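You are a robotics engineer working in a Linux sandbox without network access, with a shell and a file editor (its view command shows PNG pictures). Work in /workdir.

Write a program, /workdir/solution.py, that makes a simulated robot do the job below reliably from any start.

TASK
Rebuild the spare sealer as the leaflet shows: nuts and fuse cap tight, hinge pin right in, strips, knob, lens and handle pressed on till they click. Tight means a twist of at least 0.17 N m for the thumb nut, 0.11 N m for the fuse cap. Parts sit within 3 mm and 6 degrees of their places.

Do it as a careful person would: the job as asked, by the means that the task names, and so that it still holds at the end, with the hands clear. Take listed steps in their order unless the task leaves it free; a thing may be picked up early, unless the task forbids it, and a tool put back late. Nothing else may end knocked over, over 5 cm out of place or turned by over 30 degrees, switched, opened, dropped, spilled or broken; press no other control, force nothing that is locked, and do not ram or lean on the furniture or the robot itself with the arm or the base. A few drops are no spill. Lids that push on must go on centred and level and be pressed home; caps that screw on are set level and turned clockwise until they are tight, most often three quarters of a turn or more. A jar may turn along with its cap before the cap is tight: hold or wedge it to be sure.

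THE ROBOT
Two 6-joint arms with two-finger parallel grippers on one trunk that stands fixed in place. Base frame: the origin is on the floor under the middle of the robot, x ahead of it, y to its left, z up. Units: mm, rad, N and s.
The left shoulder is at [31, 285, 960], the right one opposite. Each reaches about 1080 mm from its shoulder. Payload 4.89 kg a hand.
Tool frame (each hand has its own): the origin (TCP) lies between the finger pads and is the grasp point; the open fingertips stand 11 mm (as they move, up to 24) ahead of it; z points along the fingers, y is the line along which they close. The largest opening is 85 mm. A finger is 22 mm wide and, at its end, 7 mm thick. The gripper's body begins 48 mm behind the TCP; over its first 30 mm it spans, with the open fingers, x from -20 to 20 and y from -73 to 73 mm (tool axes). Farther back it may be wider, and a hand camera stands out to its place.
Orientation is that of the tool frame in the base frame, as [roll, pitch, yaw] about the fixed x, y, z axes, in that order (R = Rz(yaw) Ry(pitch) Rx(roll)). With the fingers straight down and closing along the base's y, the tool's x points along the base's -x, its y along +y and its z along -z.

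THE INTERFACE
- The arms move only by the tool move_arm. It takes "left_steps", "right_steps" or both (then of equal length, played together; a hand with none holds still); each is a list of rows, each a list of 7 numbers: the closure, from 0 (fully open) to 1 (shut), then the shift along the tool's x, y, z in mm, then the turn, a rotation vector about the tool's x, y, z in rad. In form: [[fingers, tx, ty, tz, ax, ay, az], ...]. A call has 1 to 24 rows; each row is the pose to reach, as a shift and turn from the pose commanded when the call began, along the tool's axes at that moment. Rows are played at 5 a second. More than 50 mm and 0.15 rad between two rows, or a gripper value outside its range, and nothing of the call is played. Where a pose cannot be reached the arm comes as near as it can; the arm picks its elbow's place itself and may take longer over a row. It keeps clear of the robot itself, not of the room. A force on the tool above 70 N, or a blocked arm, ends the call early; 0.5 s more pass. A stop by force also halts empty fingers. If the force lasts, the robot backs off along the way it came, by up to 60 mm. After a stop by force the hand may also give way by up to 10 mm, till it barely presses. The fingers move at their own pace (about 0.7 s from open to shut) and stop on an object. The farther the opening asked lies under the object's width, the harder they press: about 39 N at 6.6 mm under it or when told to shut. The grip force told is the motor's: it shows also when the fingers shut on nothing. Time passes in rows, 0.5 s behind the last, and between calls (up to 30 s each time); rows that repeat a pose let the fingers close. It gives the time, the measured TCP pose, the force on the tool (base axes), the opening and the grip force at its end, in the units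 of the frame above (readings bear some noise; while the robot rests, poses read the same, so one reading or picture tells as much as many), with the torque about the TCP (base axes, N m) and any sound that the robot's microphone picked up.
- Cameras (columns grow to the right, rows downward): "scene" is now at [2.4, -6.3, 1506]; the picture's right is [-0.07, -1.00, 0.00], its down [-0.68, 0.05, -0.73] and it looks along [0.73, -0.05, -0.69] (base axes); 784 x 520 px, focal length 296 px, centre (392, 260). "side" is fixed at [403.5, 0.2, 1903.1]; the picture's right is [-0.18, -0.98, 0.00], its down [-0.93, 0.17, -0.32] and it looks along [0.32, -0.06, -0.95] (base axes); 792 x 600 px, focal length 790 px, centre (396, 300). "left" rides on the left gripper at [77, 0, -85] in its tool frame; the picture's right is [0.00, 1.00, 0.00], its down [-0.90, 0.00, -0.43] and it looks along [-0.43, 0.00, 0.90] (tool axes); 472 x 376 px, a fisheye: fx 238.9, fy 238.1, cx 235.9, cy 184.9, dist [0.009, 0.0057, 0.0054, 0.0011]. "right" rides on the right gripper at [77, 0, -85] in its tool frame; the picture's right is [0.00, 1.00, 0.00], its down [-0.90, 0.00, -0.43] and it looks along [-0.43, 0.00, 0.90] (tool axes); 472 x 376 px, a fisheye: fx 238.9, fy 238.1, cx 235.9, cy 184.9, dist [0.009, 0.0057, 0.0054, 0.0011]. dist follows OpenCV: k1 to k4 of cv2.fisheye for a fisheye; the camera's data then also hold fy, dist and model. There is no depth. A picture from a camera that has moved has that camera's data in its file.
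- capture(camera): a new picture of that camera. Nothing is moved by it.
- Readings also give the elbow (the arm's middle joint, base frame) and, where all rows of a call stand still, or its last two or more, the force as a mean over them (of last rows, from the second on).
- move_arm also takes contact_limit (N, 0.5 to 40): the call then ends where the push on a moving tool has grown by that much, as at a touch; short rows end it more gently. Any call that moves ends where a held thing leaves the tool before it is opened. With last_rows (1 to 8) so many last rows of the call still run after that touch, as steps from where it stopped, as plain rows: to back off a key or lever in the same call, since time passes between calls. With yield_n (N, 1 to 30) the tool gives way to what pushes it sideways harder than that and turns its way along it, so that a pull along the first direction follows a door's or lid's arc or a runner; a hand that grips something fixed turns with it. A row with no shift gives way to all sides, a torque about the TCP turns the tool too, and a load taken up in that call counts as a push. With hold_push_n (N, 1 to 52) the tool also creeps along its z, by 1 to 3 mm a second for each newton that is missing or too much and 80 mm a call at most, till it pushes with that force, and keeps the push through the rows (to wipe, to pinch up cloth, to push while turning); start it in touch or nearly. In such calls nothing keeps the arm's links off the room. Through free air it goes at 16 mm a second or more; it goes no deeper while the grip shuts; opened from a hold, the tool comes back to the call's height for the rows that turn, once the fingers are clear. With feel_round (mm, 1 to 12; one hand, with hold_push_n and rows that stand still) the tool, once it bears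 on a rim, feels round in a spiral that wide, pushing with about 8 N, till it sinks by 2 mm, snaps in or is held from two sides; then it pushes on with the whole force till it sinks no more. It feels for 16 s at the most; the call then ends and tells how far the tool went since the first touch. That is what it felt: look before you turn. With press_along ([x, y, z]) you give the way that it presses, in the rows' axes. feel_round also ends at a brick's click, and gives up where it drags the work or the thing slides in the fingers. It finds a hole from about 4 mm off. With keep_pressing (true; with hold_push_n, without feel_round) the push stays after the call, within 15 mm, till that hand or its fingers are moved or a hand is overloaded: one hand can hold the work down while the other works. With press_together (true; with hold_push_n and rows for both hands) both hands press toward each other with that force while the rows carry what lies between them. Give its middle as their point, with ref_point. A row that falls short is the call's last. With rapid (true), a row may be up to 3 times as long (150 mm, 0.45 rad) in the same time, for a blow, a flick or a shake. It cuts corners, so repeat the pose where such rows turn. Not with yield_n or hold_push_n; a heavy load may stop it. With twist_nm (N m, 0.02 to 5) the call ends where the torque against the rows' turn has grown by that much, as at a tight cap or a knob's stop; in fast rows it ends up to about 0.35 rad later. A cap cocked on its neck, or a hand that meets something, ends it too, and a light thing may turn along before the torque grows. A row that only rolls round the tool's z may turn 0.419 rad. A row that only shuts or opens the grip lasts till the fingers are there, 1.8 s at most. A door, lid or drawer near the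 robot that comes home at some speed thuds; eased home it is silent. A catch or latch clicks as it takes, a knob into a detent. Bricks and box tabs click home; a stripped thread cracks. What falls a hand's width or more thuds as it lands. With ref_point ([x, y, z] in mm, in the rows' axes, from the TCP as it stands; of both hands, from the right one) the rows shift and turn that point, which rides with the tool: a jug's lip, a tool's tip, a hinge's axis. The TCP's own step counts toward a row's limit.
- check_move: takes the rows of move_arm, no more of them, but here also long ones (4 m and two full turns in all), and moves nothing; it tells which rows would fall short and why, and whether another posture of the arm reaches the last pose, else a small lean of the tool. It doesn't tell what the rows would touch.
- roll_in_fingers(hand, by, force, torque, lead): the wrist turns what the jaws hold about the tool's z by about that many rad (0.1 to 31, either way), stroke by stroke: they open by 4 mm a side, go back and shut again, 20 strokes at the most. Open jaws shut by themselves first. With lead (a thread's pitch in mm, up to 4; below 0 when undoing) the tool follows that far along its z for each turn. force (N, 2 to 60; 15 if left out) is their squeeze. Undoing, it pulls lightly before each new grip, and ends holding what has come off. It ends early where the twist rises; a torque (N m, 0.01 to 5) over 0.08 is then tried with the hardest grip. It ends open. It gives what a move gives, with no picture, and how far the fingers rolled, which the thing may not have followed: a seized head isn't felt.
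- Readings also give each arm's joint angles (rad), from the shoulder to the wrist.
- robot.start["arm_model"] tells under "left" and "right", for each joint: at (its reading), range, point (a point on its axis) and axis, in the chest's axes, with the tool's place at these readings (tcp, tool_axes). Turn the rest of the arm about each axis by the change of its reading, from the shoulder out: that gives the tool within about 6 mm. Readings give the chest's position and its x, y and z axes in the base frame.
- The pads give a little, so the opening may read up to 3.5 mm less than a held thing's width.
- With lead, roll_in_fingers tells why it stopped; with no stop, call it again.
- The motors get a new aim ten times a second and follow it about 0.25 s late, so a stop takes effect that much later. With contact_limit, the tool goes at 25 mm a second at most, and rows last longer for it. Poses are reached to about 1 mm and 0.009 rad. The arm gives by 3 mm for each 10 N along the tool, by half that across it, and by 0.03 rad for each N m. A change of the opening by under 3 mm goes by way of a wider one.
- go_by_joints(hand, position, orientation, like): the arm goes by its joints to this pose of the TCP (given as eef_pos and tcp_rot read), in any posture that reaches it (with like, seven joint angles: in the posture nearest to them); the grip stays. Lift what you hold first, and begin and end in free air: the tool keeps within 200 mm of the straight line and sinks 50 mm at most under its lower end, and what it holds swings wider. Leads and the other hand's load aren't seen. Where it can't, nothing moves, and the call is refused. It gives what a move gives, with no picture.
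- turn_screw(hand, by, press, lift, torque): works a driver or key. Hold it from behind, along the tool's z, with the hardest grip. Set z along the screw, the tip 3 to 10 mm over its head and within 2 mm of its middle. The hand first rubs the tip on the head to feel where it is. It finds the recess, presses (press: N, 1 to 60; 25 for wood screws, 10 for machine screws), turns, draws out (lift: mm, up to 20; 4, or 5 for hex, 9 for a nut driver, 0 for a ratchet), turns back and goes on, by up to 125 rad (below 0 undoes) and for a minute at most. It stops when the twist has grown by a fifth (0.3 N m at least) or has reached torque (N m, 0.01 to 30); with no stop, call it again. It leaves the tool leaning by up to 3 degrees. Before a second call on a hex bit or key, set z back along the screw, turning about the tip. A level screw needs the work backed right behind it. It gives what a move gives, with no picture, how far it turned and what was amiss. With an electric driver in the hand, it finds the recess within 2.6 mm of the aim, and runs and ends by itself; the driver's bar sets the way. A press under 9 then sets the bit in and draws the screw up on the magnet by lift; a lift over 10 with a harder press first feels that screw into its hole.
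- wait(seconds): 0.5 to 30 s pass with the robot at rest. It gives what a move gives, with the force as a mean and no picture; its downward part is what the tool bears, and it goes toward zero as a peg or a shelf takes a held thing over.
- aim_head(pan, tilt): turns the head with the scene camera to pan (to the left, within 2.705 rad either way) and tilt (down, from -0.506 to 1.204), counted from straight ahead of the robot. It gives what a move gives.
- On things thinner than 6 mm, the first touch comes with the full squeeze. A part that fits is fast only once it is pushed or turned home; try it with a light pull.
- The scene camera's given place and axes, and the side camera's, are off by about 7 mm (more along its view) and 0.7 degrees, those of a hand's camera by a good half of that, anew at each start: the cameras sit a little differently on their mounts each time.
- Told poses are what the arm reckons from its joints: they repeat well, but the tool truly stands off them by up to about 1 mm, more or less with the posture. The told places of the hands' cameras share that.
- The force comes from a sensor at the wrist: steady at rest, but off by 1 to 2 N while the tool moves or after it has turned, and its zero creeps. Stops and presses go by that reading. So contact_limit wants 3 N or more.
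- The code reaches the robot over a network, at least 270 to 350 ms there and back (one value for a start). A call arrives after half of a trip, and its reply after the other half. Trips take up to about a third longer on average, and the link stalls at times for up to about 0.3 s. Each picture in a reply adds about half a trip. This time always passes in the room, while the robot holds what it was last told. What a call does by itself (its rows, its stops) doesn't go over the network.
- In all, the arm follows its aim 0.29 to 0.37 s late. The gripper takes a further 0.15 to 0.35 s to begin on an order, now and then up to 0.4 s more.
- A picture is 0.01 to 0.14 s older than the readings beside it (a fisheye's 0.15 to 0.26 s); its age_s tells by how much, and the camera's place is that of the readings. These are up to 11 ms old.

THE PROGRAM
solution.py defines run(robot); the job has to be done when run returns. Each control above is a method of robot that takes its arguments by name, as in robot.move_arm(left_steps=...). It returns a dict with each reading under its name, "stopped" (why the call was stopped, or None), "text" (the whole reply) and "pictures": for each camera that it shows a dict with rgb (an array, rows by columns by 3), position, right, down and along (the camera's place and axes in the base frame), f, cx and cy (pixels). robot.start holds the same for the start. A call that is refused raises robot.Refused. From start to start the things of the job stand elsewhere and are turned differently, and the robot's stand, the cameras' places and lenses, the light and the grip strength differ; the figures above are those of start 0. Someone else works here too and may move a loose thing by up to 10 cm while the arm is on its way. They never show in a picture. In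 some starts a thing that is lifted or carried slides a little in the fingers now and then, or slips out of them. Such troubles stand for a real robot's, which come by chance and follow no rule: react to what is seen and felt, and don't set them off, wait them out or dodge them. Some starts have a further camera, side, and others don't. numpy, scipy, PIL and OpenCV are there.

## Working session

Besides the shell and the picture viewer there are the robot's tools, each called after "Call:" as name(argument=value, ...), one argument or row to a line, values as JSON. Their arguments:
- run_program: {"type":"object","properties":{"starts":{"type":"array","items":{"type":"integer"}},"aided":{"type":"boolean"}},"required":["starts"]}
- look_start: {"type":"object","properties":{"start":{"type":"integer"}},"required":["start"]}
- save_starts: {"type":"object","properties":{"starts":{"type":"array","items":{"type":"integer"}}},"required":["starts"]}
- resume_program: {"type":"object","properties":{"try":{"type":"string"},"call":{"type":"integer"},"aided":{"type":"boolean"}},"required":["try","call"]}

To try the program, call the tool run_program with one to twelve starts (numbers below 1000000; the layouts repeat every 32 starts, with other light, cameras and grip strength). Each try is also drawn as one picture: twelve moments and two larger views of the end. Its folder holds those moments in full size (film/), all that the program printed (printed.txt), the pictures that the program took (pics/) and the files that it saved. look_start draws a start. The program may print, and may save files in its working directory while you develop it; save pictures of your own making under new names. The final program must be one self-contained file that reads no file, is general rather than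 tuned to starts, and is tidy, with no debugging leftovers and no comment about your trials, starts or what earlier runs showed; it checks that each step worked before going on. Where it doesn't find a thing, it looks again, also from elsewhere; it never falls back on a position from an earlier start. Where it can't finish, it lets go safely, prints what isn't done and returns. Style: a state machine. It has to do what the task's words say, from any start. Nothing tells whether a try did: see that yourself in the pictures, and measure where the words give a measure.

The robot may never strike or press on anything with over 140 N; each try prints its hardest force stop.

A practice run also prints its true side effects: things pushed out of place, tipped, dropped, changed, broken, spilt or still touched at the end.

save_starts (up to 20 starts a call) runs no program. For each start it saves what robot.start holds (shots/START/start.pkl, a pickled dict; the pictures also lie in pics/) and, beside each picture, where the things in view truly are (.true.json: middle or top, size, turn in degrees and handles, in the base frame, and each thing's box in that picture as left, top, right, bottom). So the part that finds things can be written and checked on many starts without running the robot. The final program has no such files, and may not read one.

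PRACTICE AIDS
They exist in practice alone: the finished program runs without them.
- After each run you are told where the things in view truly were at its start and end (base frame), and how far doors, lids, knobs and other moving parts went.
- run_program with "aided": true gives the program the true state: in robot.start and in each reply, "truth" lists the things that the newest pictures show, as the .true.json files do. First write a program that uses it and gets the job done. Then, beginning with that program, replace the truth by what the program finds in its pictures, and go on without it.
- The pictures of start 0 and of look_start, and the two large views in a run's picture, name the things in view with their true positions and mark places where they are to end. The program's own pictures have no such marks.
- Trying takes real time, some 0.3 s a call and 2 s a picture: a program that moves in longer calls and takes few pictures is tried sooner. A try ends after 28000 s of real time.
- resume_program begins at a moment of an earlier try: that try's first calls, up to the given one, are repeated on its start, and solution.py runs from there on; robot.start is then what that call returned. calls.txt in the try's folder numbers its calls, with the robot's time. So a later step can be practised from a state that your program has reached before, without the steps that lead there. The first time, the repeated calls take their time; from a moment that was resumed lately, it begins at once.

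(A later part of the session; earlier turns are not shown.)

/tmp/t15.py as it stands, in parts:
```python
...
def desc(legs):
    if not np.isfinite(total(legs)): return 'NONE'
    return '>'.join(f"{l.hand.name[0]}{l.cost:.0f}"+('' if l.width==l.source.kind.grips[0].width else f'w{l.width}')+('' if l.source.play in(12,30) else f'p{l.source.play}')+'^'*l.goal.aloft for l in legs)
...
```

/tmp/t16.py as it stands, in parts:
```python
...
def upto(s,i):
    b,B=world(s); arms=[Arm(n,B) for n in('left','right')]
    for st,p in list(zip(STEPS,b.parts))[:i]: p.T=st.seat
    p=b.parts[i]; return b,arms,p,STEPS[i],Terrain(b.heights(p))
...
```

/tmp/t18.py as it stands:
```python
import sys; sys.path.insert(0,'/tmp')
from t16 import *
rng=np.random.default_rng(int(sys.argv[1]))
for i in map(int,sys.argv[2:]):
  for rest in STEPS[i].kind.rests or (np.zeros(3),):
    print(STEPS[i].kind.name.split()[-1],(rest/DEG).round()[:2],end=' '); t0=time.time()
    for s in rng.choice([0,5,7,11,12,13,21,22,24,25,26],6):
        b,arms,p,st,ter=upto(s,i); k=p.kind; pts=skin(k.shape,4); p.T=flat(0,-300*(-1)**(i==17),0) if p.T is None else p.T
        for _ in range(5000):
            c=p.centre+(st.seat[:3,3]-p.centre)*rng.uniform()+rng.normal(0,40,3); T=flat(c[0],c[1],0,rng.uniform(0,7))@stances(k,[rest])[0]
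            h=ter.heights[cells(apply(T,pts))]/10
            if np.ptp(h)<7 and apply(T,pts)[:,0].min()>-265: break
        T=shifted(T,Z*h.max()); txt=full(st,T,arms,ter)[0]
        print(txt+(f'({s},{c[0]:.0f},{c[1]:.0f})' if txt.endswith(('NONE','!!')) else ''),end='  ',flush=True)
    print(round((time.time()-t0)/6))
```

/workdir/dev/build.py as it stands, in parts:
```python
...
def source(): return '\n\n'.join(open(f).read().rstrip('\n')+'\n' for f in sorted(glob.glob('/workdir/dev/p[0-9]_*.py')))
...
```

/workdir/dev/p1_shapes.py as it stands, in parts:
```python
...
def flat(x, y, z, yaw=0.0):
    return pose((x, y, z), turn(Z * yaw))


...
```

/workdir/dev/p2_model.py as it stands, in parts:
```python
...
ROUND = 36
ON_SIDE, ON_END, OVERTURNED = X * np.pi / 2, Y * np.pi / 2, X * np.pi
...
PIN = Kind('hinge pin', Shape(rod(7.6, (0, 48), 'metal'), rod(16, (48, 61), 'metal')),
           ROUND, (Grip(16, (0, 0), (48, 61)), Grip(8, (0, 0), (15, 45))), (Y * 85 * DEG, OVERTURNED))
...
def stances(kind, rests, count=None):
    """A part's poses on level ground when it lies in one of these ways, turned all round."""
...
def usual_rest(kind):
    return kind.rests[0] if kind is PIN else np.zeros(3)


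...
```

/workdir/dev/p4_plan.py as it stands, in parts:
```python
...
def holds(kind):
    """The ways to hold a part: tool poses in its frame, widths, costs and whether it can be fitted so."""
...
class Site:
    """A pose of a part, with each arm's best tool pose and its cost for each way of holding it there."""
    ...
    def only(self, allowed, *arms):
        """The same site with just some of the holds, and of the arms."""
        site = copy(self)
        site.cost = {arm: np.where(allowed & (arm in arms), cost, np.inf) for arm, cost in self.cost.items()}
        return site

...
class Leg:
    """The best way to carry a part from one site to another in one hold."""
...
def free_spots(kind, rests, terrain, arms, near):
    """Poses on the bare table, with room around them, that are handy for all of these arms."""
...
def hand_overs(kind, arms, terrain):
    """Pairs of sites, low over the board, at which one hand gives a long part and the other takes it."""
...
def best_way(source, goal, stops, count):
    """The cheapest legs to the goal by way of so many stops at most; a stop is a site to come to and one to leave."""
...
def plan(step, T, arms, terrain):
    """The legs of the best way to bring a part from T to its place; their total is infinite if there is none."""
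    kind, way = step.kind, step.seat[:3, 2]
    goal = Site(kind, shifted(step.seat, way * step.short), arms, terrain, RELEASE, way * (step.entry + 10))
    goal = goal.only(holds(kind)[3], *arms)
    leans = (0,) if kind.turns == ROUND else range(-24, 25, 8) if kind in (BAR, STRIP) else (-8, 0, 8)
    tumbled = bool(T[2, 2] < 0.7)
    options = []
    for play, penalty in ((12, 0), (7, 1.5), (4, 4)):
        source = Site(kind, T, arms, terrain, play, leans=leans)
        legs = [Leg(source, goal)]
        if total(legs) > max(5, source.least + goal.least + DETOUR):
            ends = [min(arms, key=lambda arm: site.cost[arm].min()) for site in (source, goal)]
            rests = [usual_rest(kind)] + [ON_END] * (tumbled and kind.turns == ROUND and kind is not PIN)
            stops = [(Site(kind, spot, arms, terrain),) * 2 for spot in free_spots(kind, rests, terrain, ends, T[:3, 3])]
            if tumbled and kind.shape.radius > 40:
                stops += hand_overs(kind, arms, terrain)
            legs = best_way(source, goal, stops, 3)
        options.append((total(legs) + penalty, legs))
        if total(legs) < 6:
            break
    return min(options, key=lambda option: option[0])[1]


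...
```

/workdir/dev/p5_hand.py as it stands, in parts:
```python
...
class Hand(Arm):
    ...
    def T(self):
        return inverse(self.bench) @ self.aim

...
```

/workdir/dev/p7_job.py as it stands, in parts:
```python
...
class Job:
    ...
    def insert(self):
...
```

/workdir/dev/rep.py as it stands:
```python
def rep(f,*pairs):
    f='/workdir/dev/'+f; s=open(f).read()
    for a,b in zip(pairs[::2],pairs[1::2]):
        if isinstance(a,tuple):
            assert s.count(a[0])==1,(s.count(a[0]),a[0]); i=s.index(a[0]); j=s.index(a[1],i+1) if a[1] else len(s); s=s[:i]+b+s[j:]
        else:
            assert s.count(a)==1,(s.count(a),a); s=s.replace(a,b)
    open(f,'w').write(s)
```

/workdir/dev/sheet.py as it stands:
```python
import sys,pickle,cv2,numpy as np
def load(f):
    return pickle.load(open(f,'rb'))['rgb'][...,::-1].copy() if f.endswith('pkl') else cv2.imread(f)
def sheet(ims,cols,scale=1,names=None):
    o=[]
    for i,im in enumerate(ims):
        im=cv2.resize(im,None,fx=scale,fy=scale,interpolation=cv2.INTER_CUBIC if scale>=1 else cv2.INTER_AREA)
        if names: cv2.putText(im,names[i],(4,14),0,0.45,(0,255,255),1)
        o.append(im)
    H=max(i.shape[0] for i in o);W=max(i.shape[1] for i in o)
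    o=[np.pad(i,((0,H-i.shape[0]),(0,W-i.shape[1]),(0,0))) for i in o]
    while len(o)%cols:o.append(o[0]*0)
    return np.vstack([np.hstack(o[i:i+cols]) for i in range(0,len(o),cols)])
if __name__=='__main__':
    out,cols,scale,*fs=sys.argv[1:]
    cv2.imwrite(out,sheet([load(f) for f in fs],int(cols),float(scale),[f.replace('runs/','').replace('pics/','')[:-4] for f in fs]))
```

```bash
cd /workdir/dev; (timeout 550 python3 /tmp/t18.py 1 7 17 > /tmp/o1.txt 2>&1 & timeout 550 python3 /tmp/t18.py 1 15 11 > /tmp/o2.txt 2>&1; wait); cut -c1-330 /tmp/o1.txt /tmp/o2.txt
```

```text
strip [103.   0.] NONE|dragl[-3 15]NONE(13,-56,262)  NONE|dragl[  0 -15]NONE(13,-42,360)  NONE|dragl[ 0 15]NONE(24,10,220)  NONE|dragl[-22  27]NONE(26,39,229)  l8w7.5^>r6  l8w7.5^>r4  7
handle [90.  0.] NONE|dragl[ 0 15]NONE(11,-130,284)  NONE|dragl[  0 -15]NONE(12,-134,312)  NONE|dragl[-13   7]NONE(21,6,223)  l5w21^>r4>l0  l5w21^>r4  l5w21^>r4  6
handle [180.   0.] NONE|dragl[ 0 15]NONE(24,-108,335)  NONE|dragl[ 0 15]NONE(11,-105,259)  NONE|dragl[ 0 15]NONE(13,-19,251)  NONE|dragl[ 0 15]NONE(24,-139,310)  NONE|dragr[ 0 15]NONE(25,-72,230)  NONE|dragl[ 0 15]NONE(12,-143,273)  12
arm [90.  0.] NONE|dragl[  0 -15]NONE(13,87,-6)  NONE|dragl[  0 -35]NONE(13,-68,-3)  NONE|dragr[  0 -15]NONE(24,35,-380)  l7w18^>r4>r1  l7w18^>r4  l8w18^>r4  6
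arm [-90.  -0.] NONE|dragr[ 3 15]NONE(24,-29,-383)  l8w18^>r3  l7w18^>r4  NONE|dragr[-10 -59]NONE(25,83,-5)  NONE|dragl[  3 -15]NONE(13,69,-34)  r7w18^>l4  6
module [90.  0.] NONE|dragl[ 0 35]l9w37>l0  r8w37>r0  l6w37>l0  NONE|dragl[-13  -8]NONE(0,-40,402)  l7w37>l0  l5w37>l0  4
module [-90.  -0.] r6w37>r0  l5w37>l0  l7w37>l1  r5w37>l0  l5w37>l0  l5w37>r0  3
module [ 0. 90.] l5  l4  l5p7  l6  r9  NONE|dragl[13  7]NONE(13,106,139)  2
module [  -0. -110.] l6>r0  NONE|dragNONE!!(7,-117,254)  l6>r0  l7>l0  l7>l0  NONE|dragNONE!!(26,-167,127)  3
module [ -0. -90.] r6>r0  l5>l0  l4>r0  l4>l0  l4>l0  NONE|dragr[30 17]l4>r0  3
```

```bash
cd /workdir/dev; cat > /tmp/r1.py <<'EOF'
import sys; sys.path.insert(0,'/workdir/dev')
from rep import rep
rep('p4_plan.py',
"            rests = [usual_rest(kind)] + [ON_END] * (tumbled and kind.turns == ROUND and kind is not PIN)\n",
"            rests = [usual_rest(kind), *kind.rests * tumbled]\n",
"best_way(source, goal, stops, 3)","best_way(source, goal, stops, 2 + 2 * tumbled)")
EOF
python3 /tmp/r1.py;(timeout 550 python3 /tmp/t18.py 1 7 17 4 > /tmp/o1.txt 2>&1 & timeout 550 python3 /tmp/t18.py 1 15 11 > /tmp/o2.txt 2>&1; wait); cut -c1-330 /tmp/o1.txt /tmp/o2.txt
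```

```text
strip [103.   0.] NONE|dragl[-3 15]NONE(13,-56,262)  NONE|dragl[  0 -15]NONE(13,-42,360)  NONE|dragl[ 0 15]NONE(24,10,220)  NONE|dragl[-22  27]NONE(26,39,229)  l8w7.5^>r6  l8w7.5^>r4  9
handle [90.  0.] NONE|dragl[ 0 15]NONE(11,-130,284)  NONE|dragl[  0 -15]NONE(12,-134,312)  NONE|dragl[-13   7]NONE(21,6,223)  l5w21^>r4>l0  l5w21^>r4  l5w21^>r4  12
handle [180.   0.] NONE|dragl[ 0 15]NONE(24,-108,335)  NONE|dragl[ 0 15]NONE(11,-105,259)  NONE|dragl[ 0 15]NONE(13,-19,251)  NONE|dragl[ 0 15]NONE(24,-139,310)  l5^>r5w21>l5w21^>r3>r1  NONE|dragl[ 0 15]NONE(12,-143,273)  19
nut [ 0. 90.] l2w13>l4  r0>r4  r2w13>l4  l5  l4  r5  3
nut [180.   0.] r7>l4  r1>r6>r4  r8>r4  r7>r5  l7>l5  l8>l4  5
arm [90.  0.] NONE|dragl[  0 -15]NONE(13,87,-6)  NONE|dragl[  0 -35]NONE(13,-68,-3)  NONE|dragr[  0 -15]NONE(24,35,-380)  l7w18^>r4>r1  l7w18^>r4  l8w18^>r4  10
arm [-90.  -0.] NONE|dragr[ 3 15]NONE(24,-29,-383)  l8w18^>r3  l7w18^>r4  NONE|dragr[-10 -59]NONE(25,83,-5)  NONE|dragl[  3 -15]NONE(13,69,-34)  r7w18^>l4  10
module [90.  0.] NONE|dragl[ 0 35]l9w37>l0  r8w37>r0  l6w37>l0  l2w37>l5w37>r0  l7w37>l0  l5w37>l0  16
module [-90.  -0.] r6w37>r0  l5w37>l0  l7w37>l1  r5w37>l0  l5w37>l0  l5w37>r0  15
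module [ 0. 90.] l5  l4  l5p7  l6  l3>r4  l3p7>l4  8
module [  -0. -110.] l6>r0  l1>l4>l0  l0>l4>r0  l0>l4>l0  l0>l4>l0  r0>l4>l0  15
module [ -0. -90.] r6>r0  l5>l0  l4>r0  l0>l4  l4>l0  l7p4>l4>r0|dragr[30 17]l4>r0  14
```

```bash
cd /workdir/dev; cat > /tmp/t19.py <<'EOF'
import sys; sys.path.insert(0,'/tmp')
from t16 import *
for s,i in((24,7),(13,7),(12,17)):
    b,arms,p,st,ter=upto(s,i); k=p.kind
    ho=[(a,c) for a,c in hand_overs(k,arms,ter) if np.isfinite(a.least+c.least)]
    print(s,k.name,len(ho),[min(a.cost,key=lambda r:a.cost[r].min()).name[0] for a,c in ho])
    sp=[Site(k,T,arms,ter) for T in free_spots(k,k.rests[:1],ter,arms[:1],np.array([10,220,0]))]
    print(' side spots',[(tuple(x.T[:2,3].round().astype(int).tolist()),round(x.least,1),round(min([Leg(x,a).cost for a,c in ho] or [-1]),1)) for x in sp][:8])
    sp=[Site(k,T,arms,ter) for T in free_spots(k,[np.zeros(3)],ter,arms[:1],np.array([10,220,0]))]
    print(' up spots',[(tuple(x.T[:2,3].round().astype(int).tolist()),round(x.least,1),round(min([Leg(c,x).cost for a,c in ho] or [-1]),1)) for x in sp][:8])
    g=Site(k,st.seat,arms,ter,4,Z*20).only(holds(k)[3],*arms); print(' goal',[round(g.cost[a].min(),1) for a in arms],[round(Leg(c,g).cost,1) for a,c in ho])
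EOF
python3 /tmp/t19.py 2>&1 | sed 's/np.float64//g' | cut -c1-420
```

```text
24 clamp strip 12 ['l', 'l', 'l', 'l', 'r', 'r', 'l', 'l', 'r', 'r', 'r', 'r']
 side spots [((-55, 273), (2.6), (7.7)), ((-60, 272), (2.6), (7.7)), ((-44, 269), (2.7), (7.7)), ((93, 305), (inf), (inf)), ((112, 280), (inf), (inf)), ((73, 255), (3.2), (inf)), ((-64, 271), (2.6), (8.0)), ((-60, 248), (2.6), (8.1))]
 up spots [((-55, 260), (0.1), (3.3)), ((-35, 320), (0.1), (3.3)), ((-55, 260), (0.1), (3.3)), ((-115, 260), (0.1), (3.3)), ((25, 460), (0.1), (3.3)), ((65, 280), (0.2), (3.4)), ((105, 320), (0.4), (4.3)), ((125, 260), (2.9), (inf))]
 goal [(2.3), (2.4)] [(inf), (inf), (inf), (inf), (inf), (inf), (inf), (inf), (inf), (inf), (inf), (inf)]
13 clamp strip 10 ['l', 'l', 'l', 'l', 'r', 'l', 'l', 'r', 'r', 'r']
 side spots [((5, 273), (2.6), (7.7)), ((0, 272), (2.6), (7.7)), ((-44, 269), (2.7), (7.7)), ((-7, 305), (2.7), (7.8)), ((-8, 300), (2.7), (7.8)), ((-7, 295), (2.7), (7.9)), ((-4, 271), (2.6), (8.0)), ((-20, 248), (2.6), (8.1))]
 up spots [((5, 260), (0.1), (3.3)), ((-55, 260), (0.1), (3.3)), ((5, 260), (0.1), (3.3)), ((-55, 260), (0.1), (3.3)), ((5, 280), (0.2), (3.4)), ((-55, 280), (0.2), (3.4)), ((5, 300), (0.2), (3.4)), ((-55, 300), (0.2), (3.4))]
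 goal [(0.7), (inf)] [(inf), (inf), (inf), (inf), (inf), (inf), (inf), (4.3), (4.6), (4.6)]
12 handle 16 ['l', 'l', 'r', 'r', 'l', 'l', 'r', 'r', 'l', 'l', 'r', 'r', 'l', 'l', 'r', 'r']
 side spots [((-55, 270), (0.8), (5.2)), ((-59, 270), (0.9), (5.2)), ((-62, 267), (0.9), (5.3)), ((-65, 264), (0.9), (5.3)), ((-66, 260), (1.0), (5.4)), ((-65, 256), (0.9), (5.3)), ((-62, 253), (0.9), (5.2)), ((-59, 250), (0.8), (5.2))]
 up spots [((-55, 260), (0.1), (3.5)), ((-35, 320), (0.1), (3.4)), ((-55, 260), (0.1), (3.5)), ((-35, 320), (0.1), (3.4)), ((-55, 260), (0.1), (3.5)), ((-35, 320), (0.1), (3.5)), ((-55, 260), (0.2), (3.5)), ((-35, 320), (0.2), (3.5))]
 goal [(0.2), (2.3)] [(inf), (inf), (inf), (inf), (inf), (inf), (3.6), (3.6), (inf), (inf), (inf), (inf), (inf), (inf), (inf), (inf)]
```

```bash
cd /workdir/dev; cat > /tmp/t19.py <<'EOF'
import sys; sys.path.insert(0,'/tmp')
from t16 import *
import lib
old=best_way
def bw(source,goal,stops,count):
    r=old(source,goal,stops,count)
    if source.play==12:
        print(' src',round(source.least,1),'stops',len(stops),desc(r)); ho=[(a,c) for a,c in stops if a.aloft]
        print('  ',[(tuple(a.T[:2,3].round().astype(int).tolist()),int(a.T[2,2].round()),round(a.least,1),round(Leg(source,a).cost,1),round(min(Leg(a,h).cost for h,_ in ho),1),round(min(Leg(h,a).cost for _,h in ho),1),round(Leg(a,goal).cost,1)) for a,c in stops if not a.aloft][::3])
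    return r
lib.best_way=bw
for s,i,x,y in((13,7,-42,360),(12,17,-134,312),(24,7,10,240)):
    b,arms,p,st,ter=upto(s,i); k=p.kind
    plan(st,flat(x,y,0,0.1)@stances(k,k.rests[:1])[0],arms,ter)
EOF
python3 /tmp/t19.py 2>&1 | sed 's/np.float64//g; s/[()]//g' | cut -c1-700
```

```text
 src 2.6 stops 56 NONE
   [-35, 360, 1, 0.1, inf, 5.1, 3.3, 1.3, -35, 360, 1, 0.2, inf, 5.2, 3.4, 1.3, -35, 360, 1, 0.2, inf, 5.2, 3.4, 1.3, -40, 372, 0, 2.6, 5.2, 7.7, 7.7, inf, -48, 360, 0, 2.7, 5.3, 7.8, 7.8, inf, -40, 348, 0, 2.6, 5.6, 7.7, 7.7, inf, -26, 351, 0, 2.6, 5.6, 7.7, 7.7, inf, -23, 365, 0, 2.7, 5.3, 7.8, 7.8, inf]
 src 0.8 stops 64 NONE
   [-135, 320, 1, 0.1, inf, 3.7, 3.3, 0.3, -135, 320, 1, 0.2, inf, 3.8, 3.4, 0.4, -135, 320, 1, 0.1, inf, 3.8, 3.3, 0.4, -139, 330, 0, 0.9, 1.7, 5.2, 4.8, inf, -146, 320, 0, 1.0, 1.8, 5.4, 4.9, inf, -139, 310, 0, 0.9, 2.1, 5.2, 4.8, inf, -128, 313, 0, 0.9, 2.0, 5.2, 4.8, inf, -125, 324, 0, 0.9, 1.8, 5.3, 4.8, inf, -135, 320, -1, 0.9, inf, 5.2, 4.8, inf, -135, 320, -1, 0.9, inf, 5.3, 4.9, inf, -135, 320, -1, 0.9, inf, 5.3, 4.8, inf]
 src 4.3 stops 56 NONE
   [-55, 260, 1, 0.1, inf, 5.1, 3.3, 3.9, 105, 320, 1, 0.4, inf, 5.5, 4.3, 4.0, -55, 280, 1, 0.2, inf, 5.1, 3.4, 3.9, -60, 272, 0, 2.6, 8.6, 7.7, 7.7, inf, 112, 440, 0, inf, inf, inf, inf, inf, -60, 248, 0, 2.6, 9.0, 7.7, 7.7, inf, -46, 271, 0, 2.6, 8.9, 7.7, 7.7, inf, 117, 445, 0, 2.7, 8.7, 7.8, 7.8, inf]
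```

```bash
cd /workdir/dev; cat > /tmp/r1.py <<'EOF'
import sys; sys.path.insert(0,'/workdir/dev')
from rep import rep
rep('p4_plan.py',
("            stops = [(Site(kind, spot, arms, terrain),)","            legs = best_way"),
'''            spots, stops = list(free_spots(kind, rests, terrain, ends, T[:3, 3])), []
            if tumbled and kind.shape.radius > 40:
                spots += free_spots(kind, rests, terrain, arms, T[:3, 3])
                stops += hand_overs(kind, arms, terrain)
            stops += [(Site(kind, spot, arms, terrain),) * 2 for spot in spots]
''')
EOF
python3 /tmp/r1.py;(timeout 550 python3 /tmp/t18.py 1 7 17 > /tmp/o1.txt 2>&1 & timeout 550 python3 /tmp/t18.py 1 15 8 > /tmp/o2.txt 2>&1; wait); cut -c1-330 /tmp/o1.txt /tmp/o2.txt
```

```text
strip [103.   0.] NONE|dragl[-3 15]NONE(13,-56,262)  NONE|dragl[  0 -15]NONE(13,-42,360)  l5w7.5>l8w7.5^>r4>l4  l7w7.5>l8w7.5^>r4>l4  l8w7.5^>r6  l8w7.5^>r4  10
handle [90.  0.] NONE|dragl[ 0 15]NONE(11,-130,284)  l5w21^>r3>l0  l2w21>r5w21^>l4  l5w21^>r3>l0  l5w21^>r4  l5w21^>r4  16
handle [180.   0.] l5^>r5w21>r5w21^>l4  NONE|dragl[ 0 15]NONE(11,-105,259)  NONE|dragl[ 0 15]NONE(13,-19,251)  l5^>r5w21>r5w21^>l4  l5^>r5w21>l5w21^>r3>r1  l5^>r5w21>r5w21^>l4  19
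arm [90.  0.] NONE|dragl[  0 -15]NONE(13,87,-6)  NONE|dragl[  0 -35]NONE(13,-68,-3)  r7w18^>l4>l1  l7w18^>r4>r1  l7w18^>r4  l8w18^>r4  17
arm [-90.  -0.] r7w18^>l4>l1  l8w18^>r3  l7w18^>r4  r8w18>l7w18^>r4  NONE|dragl[  3 -15]NONE(13,69,-34)  r7w18^>l4  14
strip [103.   0.] l8w7.5^>r6  r13w7.5>l8w7.5^>r4|dragl[-35   0]l8w7.5^>r4  l8w7.5^>r6  l15w7.5>l8w7.5^>r4|dragl[-46  39]l8w7.5^>r4  l10w7.5^>r6  l8w7.5^>r5  10
```

```bash
cd /workdir; cat dev/e_1.py; ls runs | tail -15; du -sh runs; df -h /workdir | tail -1; for f in runs/013*/log.txt; do echo $f; cut -c1-150 $f | head -34; done
```

```text
def experiment(n,j,b,Lh,R,tr,tool):
    air=b.airspace()
    if n==8:
        j.engage(R)
        for k,(pitch,press) in enumerate(((0,0.0),(0,-0.8),(0,0.7),(7.5,0))):
            if k==0: c=np.array([-173.3,20,9])
            R.travel(tool((c[0],c[1],80),90,pitch),air,14)
            c=tr(R,'heating element')[0][0]
            R.move(tool((c[0],c[1],20),90,pitch),5,contact_limit=5)
            R.move(tool((c[0],c[1],0),90,pitch),2,contact_limit=4); R.shift(Z*(press+.001)); R.jaws(0); R.shift(Z*25,5); tr(R,'heating element')
            R.shift(-Z*30,2,contact_limit=3); R.jaws(12); R.shift(Z*60); tr(R,'heating element')
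    if n==0:
        j.engage(Lh)
        for gap in (20,50):
            Lh.travel(tool((-100,-20,80),90,0,gap),air,gap)
            for depth in (3,6,10,14,18,22,26,30,34,38,41):
                Lh.move(tool((-62-gap/2-(32 if depth>30 else 20),-20,49.2-depth),90,0,gap),5,contact_limit=8)
                Lh.shift(X*30,1.5,contact_limit=3); print('PROFILE',gap,depth,-62-Lh.actual[0,3]-gap/2,Lh.force)
                Lh.move(tool((-62-gap/2-(32 if depth>29 else 20),-20,49.2-depth),90,0,gap))
            Lh.shift(Z*60)
    if n==1:
        j.engage(R)
        p=b.parts[0]; c=p.centre; yaw=wrap(2*yaw_of(p.T))/2/DEG
        R.travel(tool((c[0],c[1],80),yaw),air,0)
        for f,s in ((3,1),(8,-0.6),(15,0.6)):
            c=tr(R,'insulating bar')[0][0]
            R.move(tool((c[0],c[1],c[2]+15),yaw),5,contact_limit=5); R.shift(-Z*20,2,contact_limit=3); R.shift(-Z*f*GIVE)
            R.shift(p.T[:3,1]*12*s,2); R.shift(Z*50)
        tr(R,'insulating bar')
010_start7
011_start12
011_start5
011_start7
012_start0
012_start1
012_start11
012_start12
012_start2
012_start3
012_start4
012_start9
013_start0
013_start1
013_start8
1.3G	runs
/dev/vda        252G  3.0G   79G   4% /
runs/013_start0/log.txt
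   #1 t4 r13  > [-543.1 -639.7  389.2] F 1.7 1.1 1.2 M -0.19 0.29 0.03 g 85.3 0.1   
   #2 t8 l14  > [-100.   -19.1  103.9] F 5.0 -1.2 -0.8 M 0.09 0.78 0.03 g 19.7 0.0   
   #3 t11 l7 conta8 > [-92.3 -19.5  69.7] F 0.4 -0.8 0.5 M 0.11 0.05 0.02 g 19.7 0.2   
STOP stopped in row 11 (left hand): the force on the tool changed by as much as was asked; the commanded pose now lies on the row's line, as far along
   #4 t14 l21 conta3 > [-80.8 -20.   70. ] F -1.5 1.4 -0.6 M -0.1 0.0 -0.01 g 19.7 0.1 row 11: the force on the tool changed by as much  
PROFILE 20 3 8.799999999999955 [-1.5  1.4 -0.6]
   #5 t15 l1  > [-91.6 -20.3  69.9] F -0.3 0.6 -0.4 M -0.07 -0.04 -0.01 g 19.7 0.0   
   #6 t16 l1 conta8 > [-92.5 -20.5  67.1] F -0.2 0.1 -0.1 M -0.01 -0.04 0.0 g 19.7 0.1   
   #7 t19 l21 conta3 > [-80.  -19.6  67.8] F -1.7 0.5 0.5 M -0.07 0.03 0.0 g 19.7 0.1 row 11: the force on the tool changed by as much  
PROFILE 20 6 8.0 [-1.7  0.5  0.5]
   #8 t20 l1  > [-91.8 -19.9  66.9] F 0.2 0.1 0.5 M -0.01 0.02 -0.02 g 19.7 0.0   
   #9 t22 l1 conta8 > [-91.9 -19.7  62.9] F -0.1 0.7 0.7 M -0.1 -0.04 0.01 g 19.7 0.1   
   #10 t24 l21 conta3 > [-87.2 -20.2  63.1] F -1.4 -0.5 0.3 M 0.08 0.02 0.01 g 19.7 0.1 row 6: the force on the tool changed by as much   
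PROFILE 20 10 15.199999999999932 [-1.4 -0.5  0.3]
   #11 t25 l1  > [-91.6 -19.6  63.2] F 0.1 0.2 -1.0 M -0.04 0.03 -0.01 g 19.7 0.0   
   #12 t26 l1 conta8 > [-91.7 -20.8  59.5] F 0.1 -0.4 0.6 M 0.07 0.02 0.03 g 19.7 0.1   
   #13 t28 l21 conta3 > [-87.4 -20.3  59.1] F -1.1 -0.5 -1.3 M 0.0 0.02 -0.02 g 19.7 0.0 row 6: the force on the tool changed by as much   
PROFILE 20 14 15.399999999999977 [-1.1 -0.5 -1.3]
   #14 t30 l1  > [-91.6 -20.   58.8] F -0.5 -0.7 -0.6 M 0.11 -0.06 -0.03 g 19.7 0.0   
   #15 t31 l1 conta8 > [-91.9 -20.1  55.3] F 0.7 -0.1 0.4 M 0.01 0.09 0.0 g 19.7 0.0   
   #16 t33 l21 conta3 > [-87.3 -19.7  55.2] F -2.3 0.7 0.6 M -0.1 -0.08 0.01 g 19.7 0.1 row 6: the force on the tool changed by as much   
PROFILE 20 18 15.299999999999955 [-2.3  0.7  0.6]
   #17 t34 l1  > [-92.4 -19.3  55.1] F -0.2 0.2 0.4 M -0.06 -0.02 -0.01 g 19.7 0.2   
   #18 t35 l1 conta8 > [-91.7 -20.3  51.1] F -0.9 -0.2 -0.3 M 0.04 -0.13 0.01 g 19.7 0.0   
   #19 t37 l21 conta3 > [-87.4 -20.1  50.4] F -1.5 1.0 -0.2 M -0.12 0.03 0.01 g 19.7 0.0 row 6: the force on the tool changed by as much   
PROFILE 20 22 15.399999999999977 [-1.5  1.  -0.2]
   #20 t38 l1  > [-91.9 -19.9  51. ] F 0.2 1.0 0.5 M -0.12 0.05 -0.02 g 19.7 0.0   
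   #21 t40 l1 conta8 > [-92.1 -20.   47. ] F 0.3 0.3 -1.1 M -0.05 0.03 0.0 g 19.7 0.1   
   #22 t42 l21 conta3 > [-87.2 -20.2  46.9] F -1.6 0.1 0.1 M 0.0 -0.08 0.01 g 19.7 0.1 row 6: the force on the tool changed by as much   
PROFILE 20 26 15.199999999999932 [-1.6  0.1  0.1]
   #23 t43 l1  > [-92.4 -19.8  47. ] F 0.4 0.3 0.3 M -0.05 0.08 0.03 g 19.7 0.0   
   #24 t44 l1 conta8 > [-92.3 -19.9  43. ] F 0.4 -0.5 0.1 M 0.06 0.01 0.0 g 19.7 0.1   
   #25 t46 l21 conta3 > [-87.8 -20.8  42.9] F -0.2 -0.7 -0.5 M -0.04 -0.04 -0.04 g 19.7 0.1 row 5: the force on the tool changed by as much   
PROFILE 20 30 15.799999999999955 [-0.2 -0.7 -0.5]
runs/013_start1/log.txt
   #1 t5 l20  > [-544.2  909.9  390.1] F 1.1 0.1 -0.2 M -0.02 0.13 0.04 g 85.2 0.1   
   #2 t10 r13  > [-102.1   36.9  104. ] F -2.4 -3.4 0.8 M 0.46 -0.3 -0.04 g 0.0 22.1   
TRUE insulating bar [(array([-101.3,   37. ,    7. ]), -88.0, 0)]
   #3 t13 r12 conta5 > [-100.6   37.    45.9] F -0.1 0.0 0.5 M 0.03 -0.02 0.0 g 0.0 22.6   
STOP stopped in row 7 (right hand): the force on the tool changed by as much as was asked; the commanded pose now lies on the row's line, as far along
   #4 t15 r11 conta3 > [-100.4   37.2   37.8] F -0.4 -0.2 0.3 M 0.02 -0.04 0.02 g 0.0 18.7 row 7: the force on the tool changed by as much   
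   #5 t16 r1  > [-100.4   37.2   37.8] F -0.7 -0.1 1.9 M -0.01 -0.09 0.01 g 0.0 18.4   
   #6 t19 r7  > [-88.7  37.6  37.8] F -1.2 0.3 1.9 M -0.04 -0.09 0.01 g 0.0 18.1   
   #7 t20 r3  > [-88.9  37.4  86.4] F -0.3 -0.1 -0.9 M 0.0 -0.07 0.01 g 0.0 22.4   
TRUE insulating bar [(array([-90.3,  37. ,   7. ]), -88.0, 0)]
   #8 t24 r9 conta5 > [-90.3  36.7  45.4] F 0.5 0.5 0.7 M -0.1 0.07 0.02 g 0.0 22.7   
   #9 t26 r11 conta3 > [-90.4  36.8  37.8] F -0.4 -0.3 0.9 M 0.06 -0.01 0.02 g 0.0 22.3 row 7: the force on the tool changed by as much   
   #10 t27 r1  > [-90.3  36.9  37.7] F -1.0 -0.3 4.4 M 0.01 0.03 0.0 g 0.0 17.6   
   #11 t28 r4  > [-96.6  36.6  37.8] F 1.5 -0.2 4.3 M 0.08 -0.03 0.01 g 0.0 18.3   
   #12 t30 r3  > [-97.4  36.7  85.5] F -0.5 -0.3 -0.8 M 0.07 -0.07 -0.02 g 0.0 22.5   
TRUE insulating bar [(array([-96.3,  37. ,   7. ]), -88.0, 0)]
   #13 t33 r9 conta5 > [-96.7  37.   44.9] F 0.1 0.0 0.6 M -0.02 0.02 0.02 g 0.0 22.7   
   #14 t35 r11 conta3 > [-96.7  37.   37.6] F -0.3 0.2 0.6 M -0.03 -0.01 -0.01 g 0.0 22.3 row 6: the force on the tool changed by as much   
   #15 t36 r1  > [-96.7  37.1  37.5] F -2.3 -1.1 8.2 M 0.03 0.05 -0.02 g 0.0 18.1   
   #16 t38 r4  > [-89.7  37.8  37.8] F -3.5 0.1 9.8 M -0.03 0.03 -0.02 g 0.0 17.5   
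   #17 t40 r3  > [-88.9  37.4  83.1] F 0.4 0.2 -1.2 M -0.03 0.05 -0.03 g 0.0 22.8   
TRUE insulating bar [(array([-89.3,  38. ,   7. ]), -88.0, 0)]
runs/013_start8/log.txt
   #1 t5 l19  > [-543.5  910.   390.2] F -0.4 -1.6 3.7 M 0.25 -0.11 -0.03 g 85.1 0.1   
   #2 t9 r11  > [-173.6   20.4  103.4] F 1.1 1.4 -1.4 M -0.16 0.15 -0.02 g 14.3 0.1   
TRUE heating element [(array([-173.3,   20. ,    9. ]), -90.0, 0)]
   #3 t13 r12 conta5 > [-172.8   20.4   44.3] F 0.0 0.1 -0.4 M -0.01 0.01 -0.02 g 14.3 0.1   
STOP stopped in row 7 (right hand): the force on the tool changed by as much as was asked; the commanded pose now lies on the row's line, as far along
   #4 t15 r11 conta4 > [-172.8   20.6   35.8] F 0.2 0.3 0.6 M -0.03 -0.02 0.0 g 14.3 0.1 row 7: the force on the tool changed by as much   
   #5 t16 r1  > [-172.9   20.6   36. ] F -0.7 -0.3 0.2 M 0.05 -0.1 0.0 g 14.3 0.0   
   #6 t18 r1  > [-172.9   20.6   36. ] F -0.1 0.2 -0.1 M -0.02 -0.02 0.01 g 0.0 20.2   
   #7 t20 r6  > [-173.1   20.3   60.9] F -0.4 0.2 -0.6 M -0.03 -0.06 0.0 g 0.0 20.3   
TRUE heating element [(array([-173.3,   20. ,    9. ]), -90.0, 0)]
   #8 t25 r16 conta3 > [-172.9   19.6   31.9] F 0.3 0.2 1.2 M -0.03 0.04 0.01 g 0.0 19.9 row 16: the force on the tool changed by as much  
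   #9 t27 r1  > [-172.7   20.    32.6] F 0.9 0.3 3.0 M -0.01 0.07 0.03 g 11.7 0.1   
   #10 t28 r4  > [-173.3   19.9   91.8] F -0.2 0.2 0.2 M -0.03 -0.01 0.0 g 12.1 0.0   
TRUE heating element [(array([-173.3,   20. ,    9. ]), -90.0, 0)]
   #11 t31 r4  > [-173.1   19.9  103.8] F 0.1 -0.1 0.2 M 0.01 0.02 0.02 g 14.1 0.1   
TRUE heating element [(array([-173.3,   20. ,    9. ]), -90.0, 0)]
   #12 t35 r12 conta5 > [-172.9   20.2   43.4] F 0.0 -0.1 0.1 M 0.01 -0.01 0.01 g 14.1 0.0   
   #13 t38 r10 conta4 > [-172.7   20.2   32.9] F 0.7 0.0 0.3 M -0.01 0.06 -0.02 g 14.1 0.0 row 8: the force on the tool changed by as much   
   #14 t39 r1  > [-172.7   20.2   32.9] F 0.5 0.1 2.6 M -0.03 0.12 0.0 g 14.1 0.1   
   #15 t40 r1  > [-172.9   20.4   31.9] F 0.0 -0.2 0.0 M 0.04 -0.01 0.0 g 0.0 22.3   
   #16 t43 r6  > [-173.    20.6   57.2] F -0.2 0.0 -0.4 M -0.01 -0.03 -0.02 g 0.0 21.9   
TRUE heating element [(array([-173.3,   20. ,    9. ]), -90.0, 0)]
   #17 t47 r16 conta3 > [-172.3   20.4   30.8] F 0.1 0.0 1.3 M -0.02 0.05 0.01 g 0.0 18.4 row 16: the force on the tool changed by as much  
   #18 t49 r1  > [-172.1   20.5   31.3] F 1.8 -0.1 2.6 M 0.02 0.15 0.0 g 11.7 0.1   
   #19 t51 r4  > [-172.9   20.6   90.4] F 0.5 -0.2 0.1 M 0.03 0.09 0.01 g 12.1 0.0   
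TRUE heating element [(array([-174.3,   20. ,    9. ]), -90.0, 0)]
   #20 t53 r4  > [-173.4   19.8  103.5] F 0.4 0.2 0.4 M -0.03 0.07 0.02 g 14.1 0.0   
TRUE heating element [(array([-174.3,   20. ,    9. ]), -90.0, 0)]
   #21 t57 r12 conta5 > [-173.9   20.1   44.1] F -0.1 -0.3 0.1 M 0.05 -0.02 0.02 g 14.1 0.0   
   #22 t60 r11 conta4 > [-173.3   20.3   32.7] F 0.2 0.0 0.6 M -0.01 0.01 0.01 g 13.6 0.0 row 9: the force on the tool changed by as much   
   #23 t61 r1  > [-174.3   19.7   33.5] F 0.3 0.3 -0.3 M -0.06 0.06 0.0 g 14.1 0.1   
   #24 t63 r1  > [-174.2   19.9   33.5] F 0.0 0.1 0.0 M -0.01 0.0 -0.01 g 0.0 23.2   
   #25 t65 r6  > [-174.5   19.8   58.3] F 0.0 0.0 -1.1 M 0.01 0.0 -0.04 g 0.0 22.2   
TRUE heating element [(array([-174.3,   20. ,    9. ]), -90.0, 0)]
```

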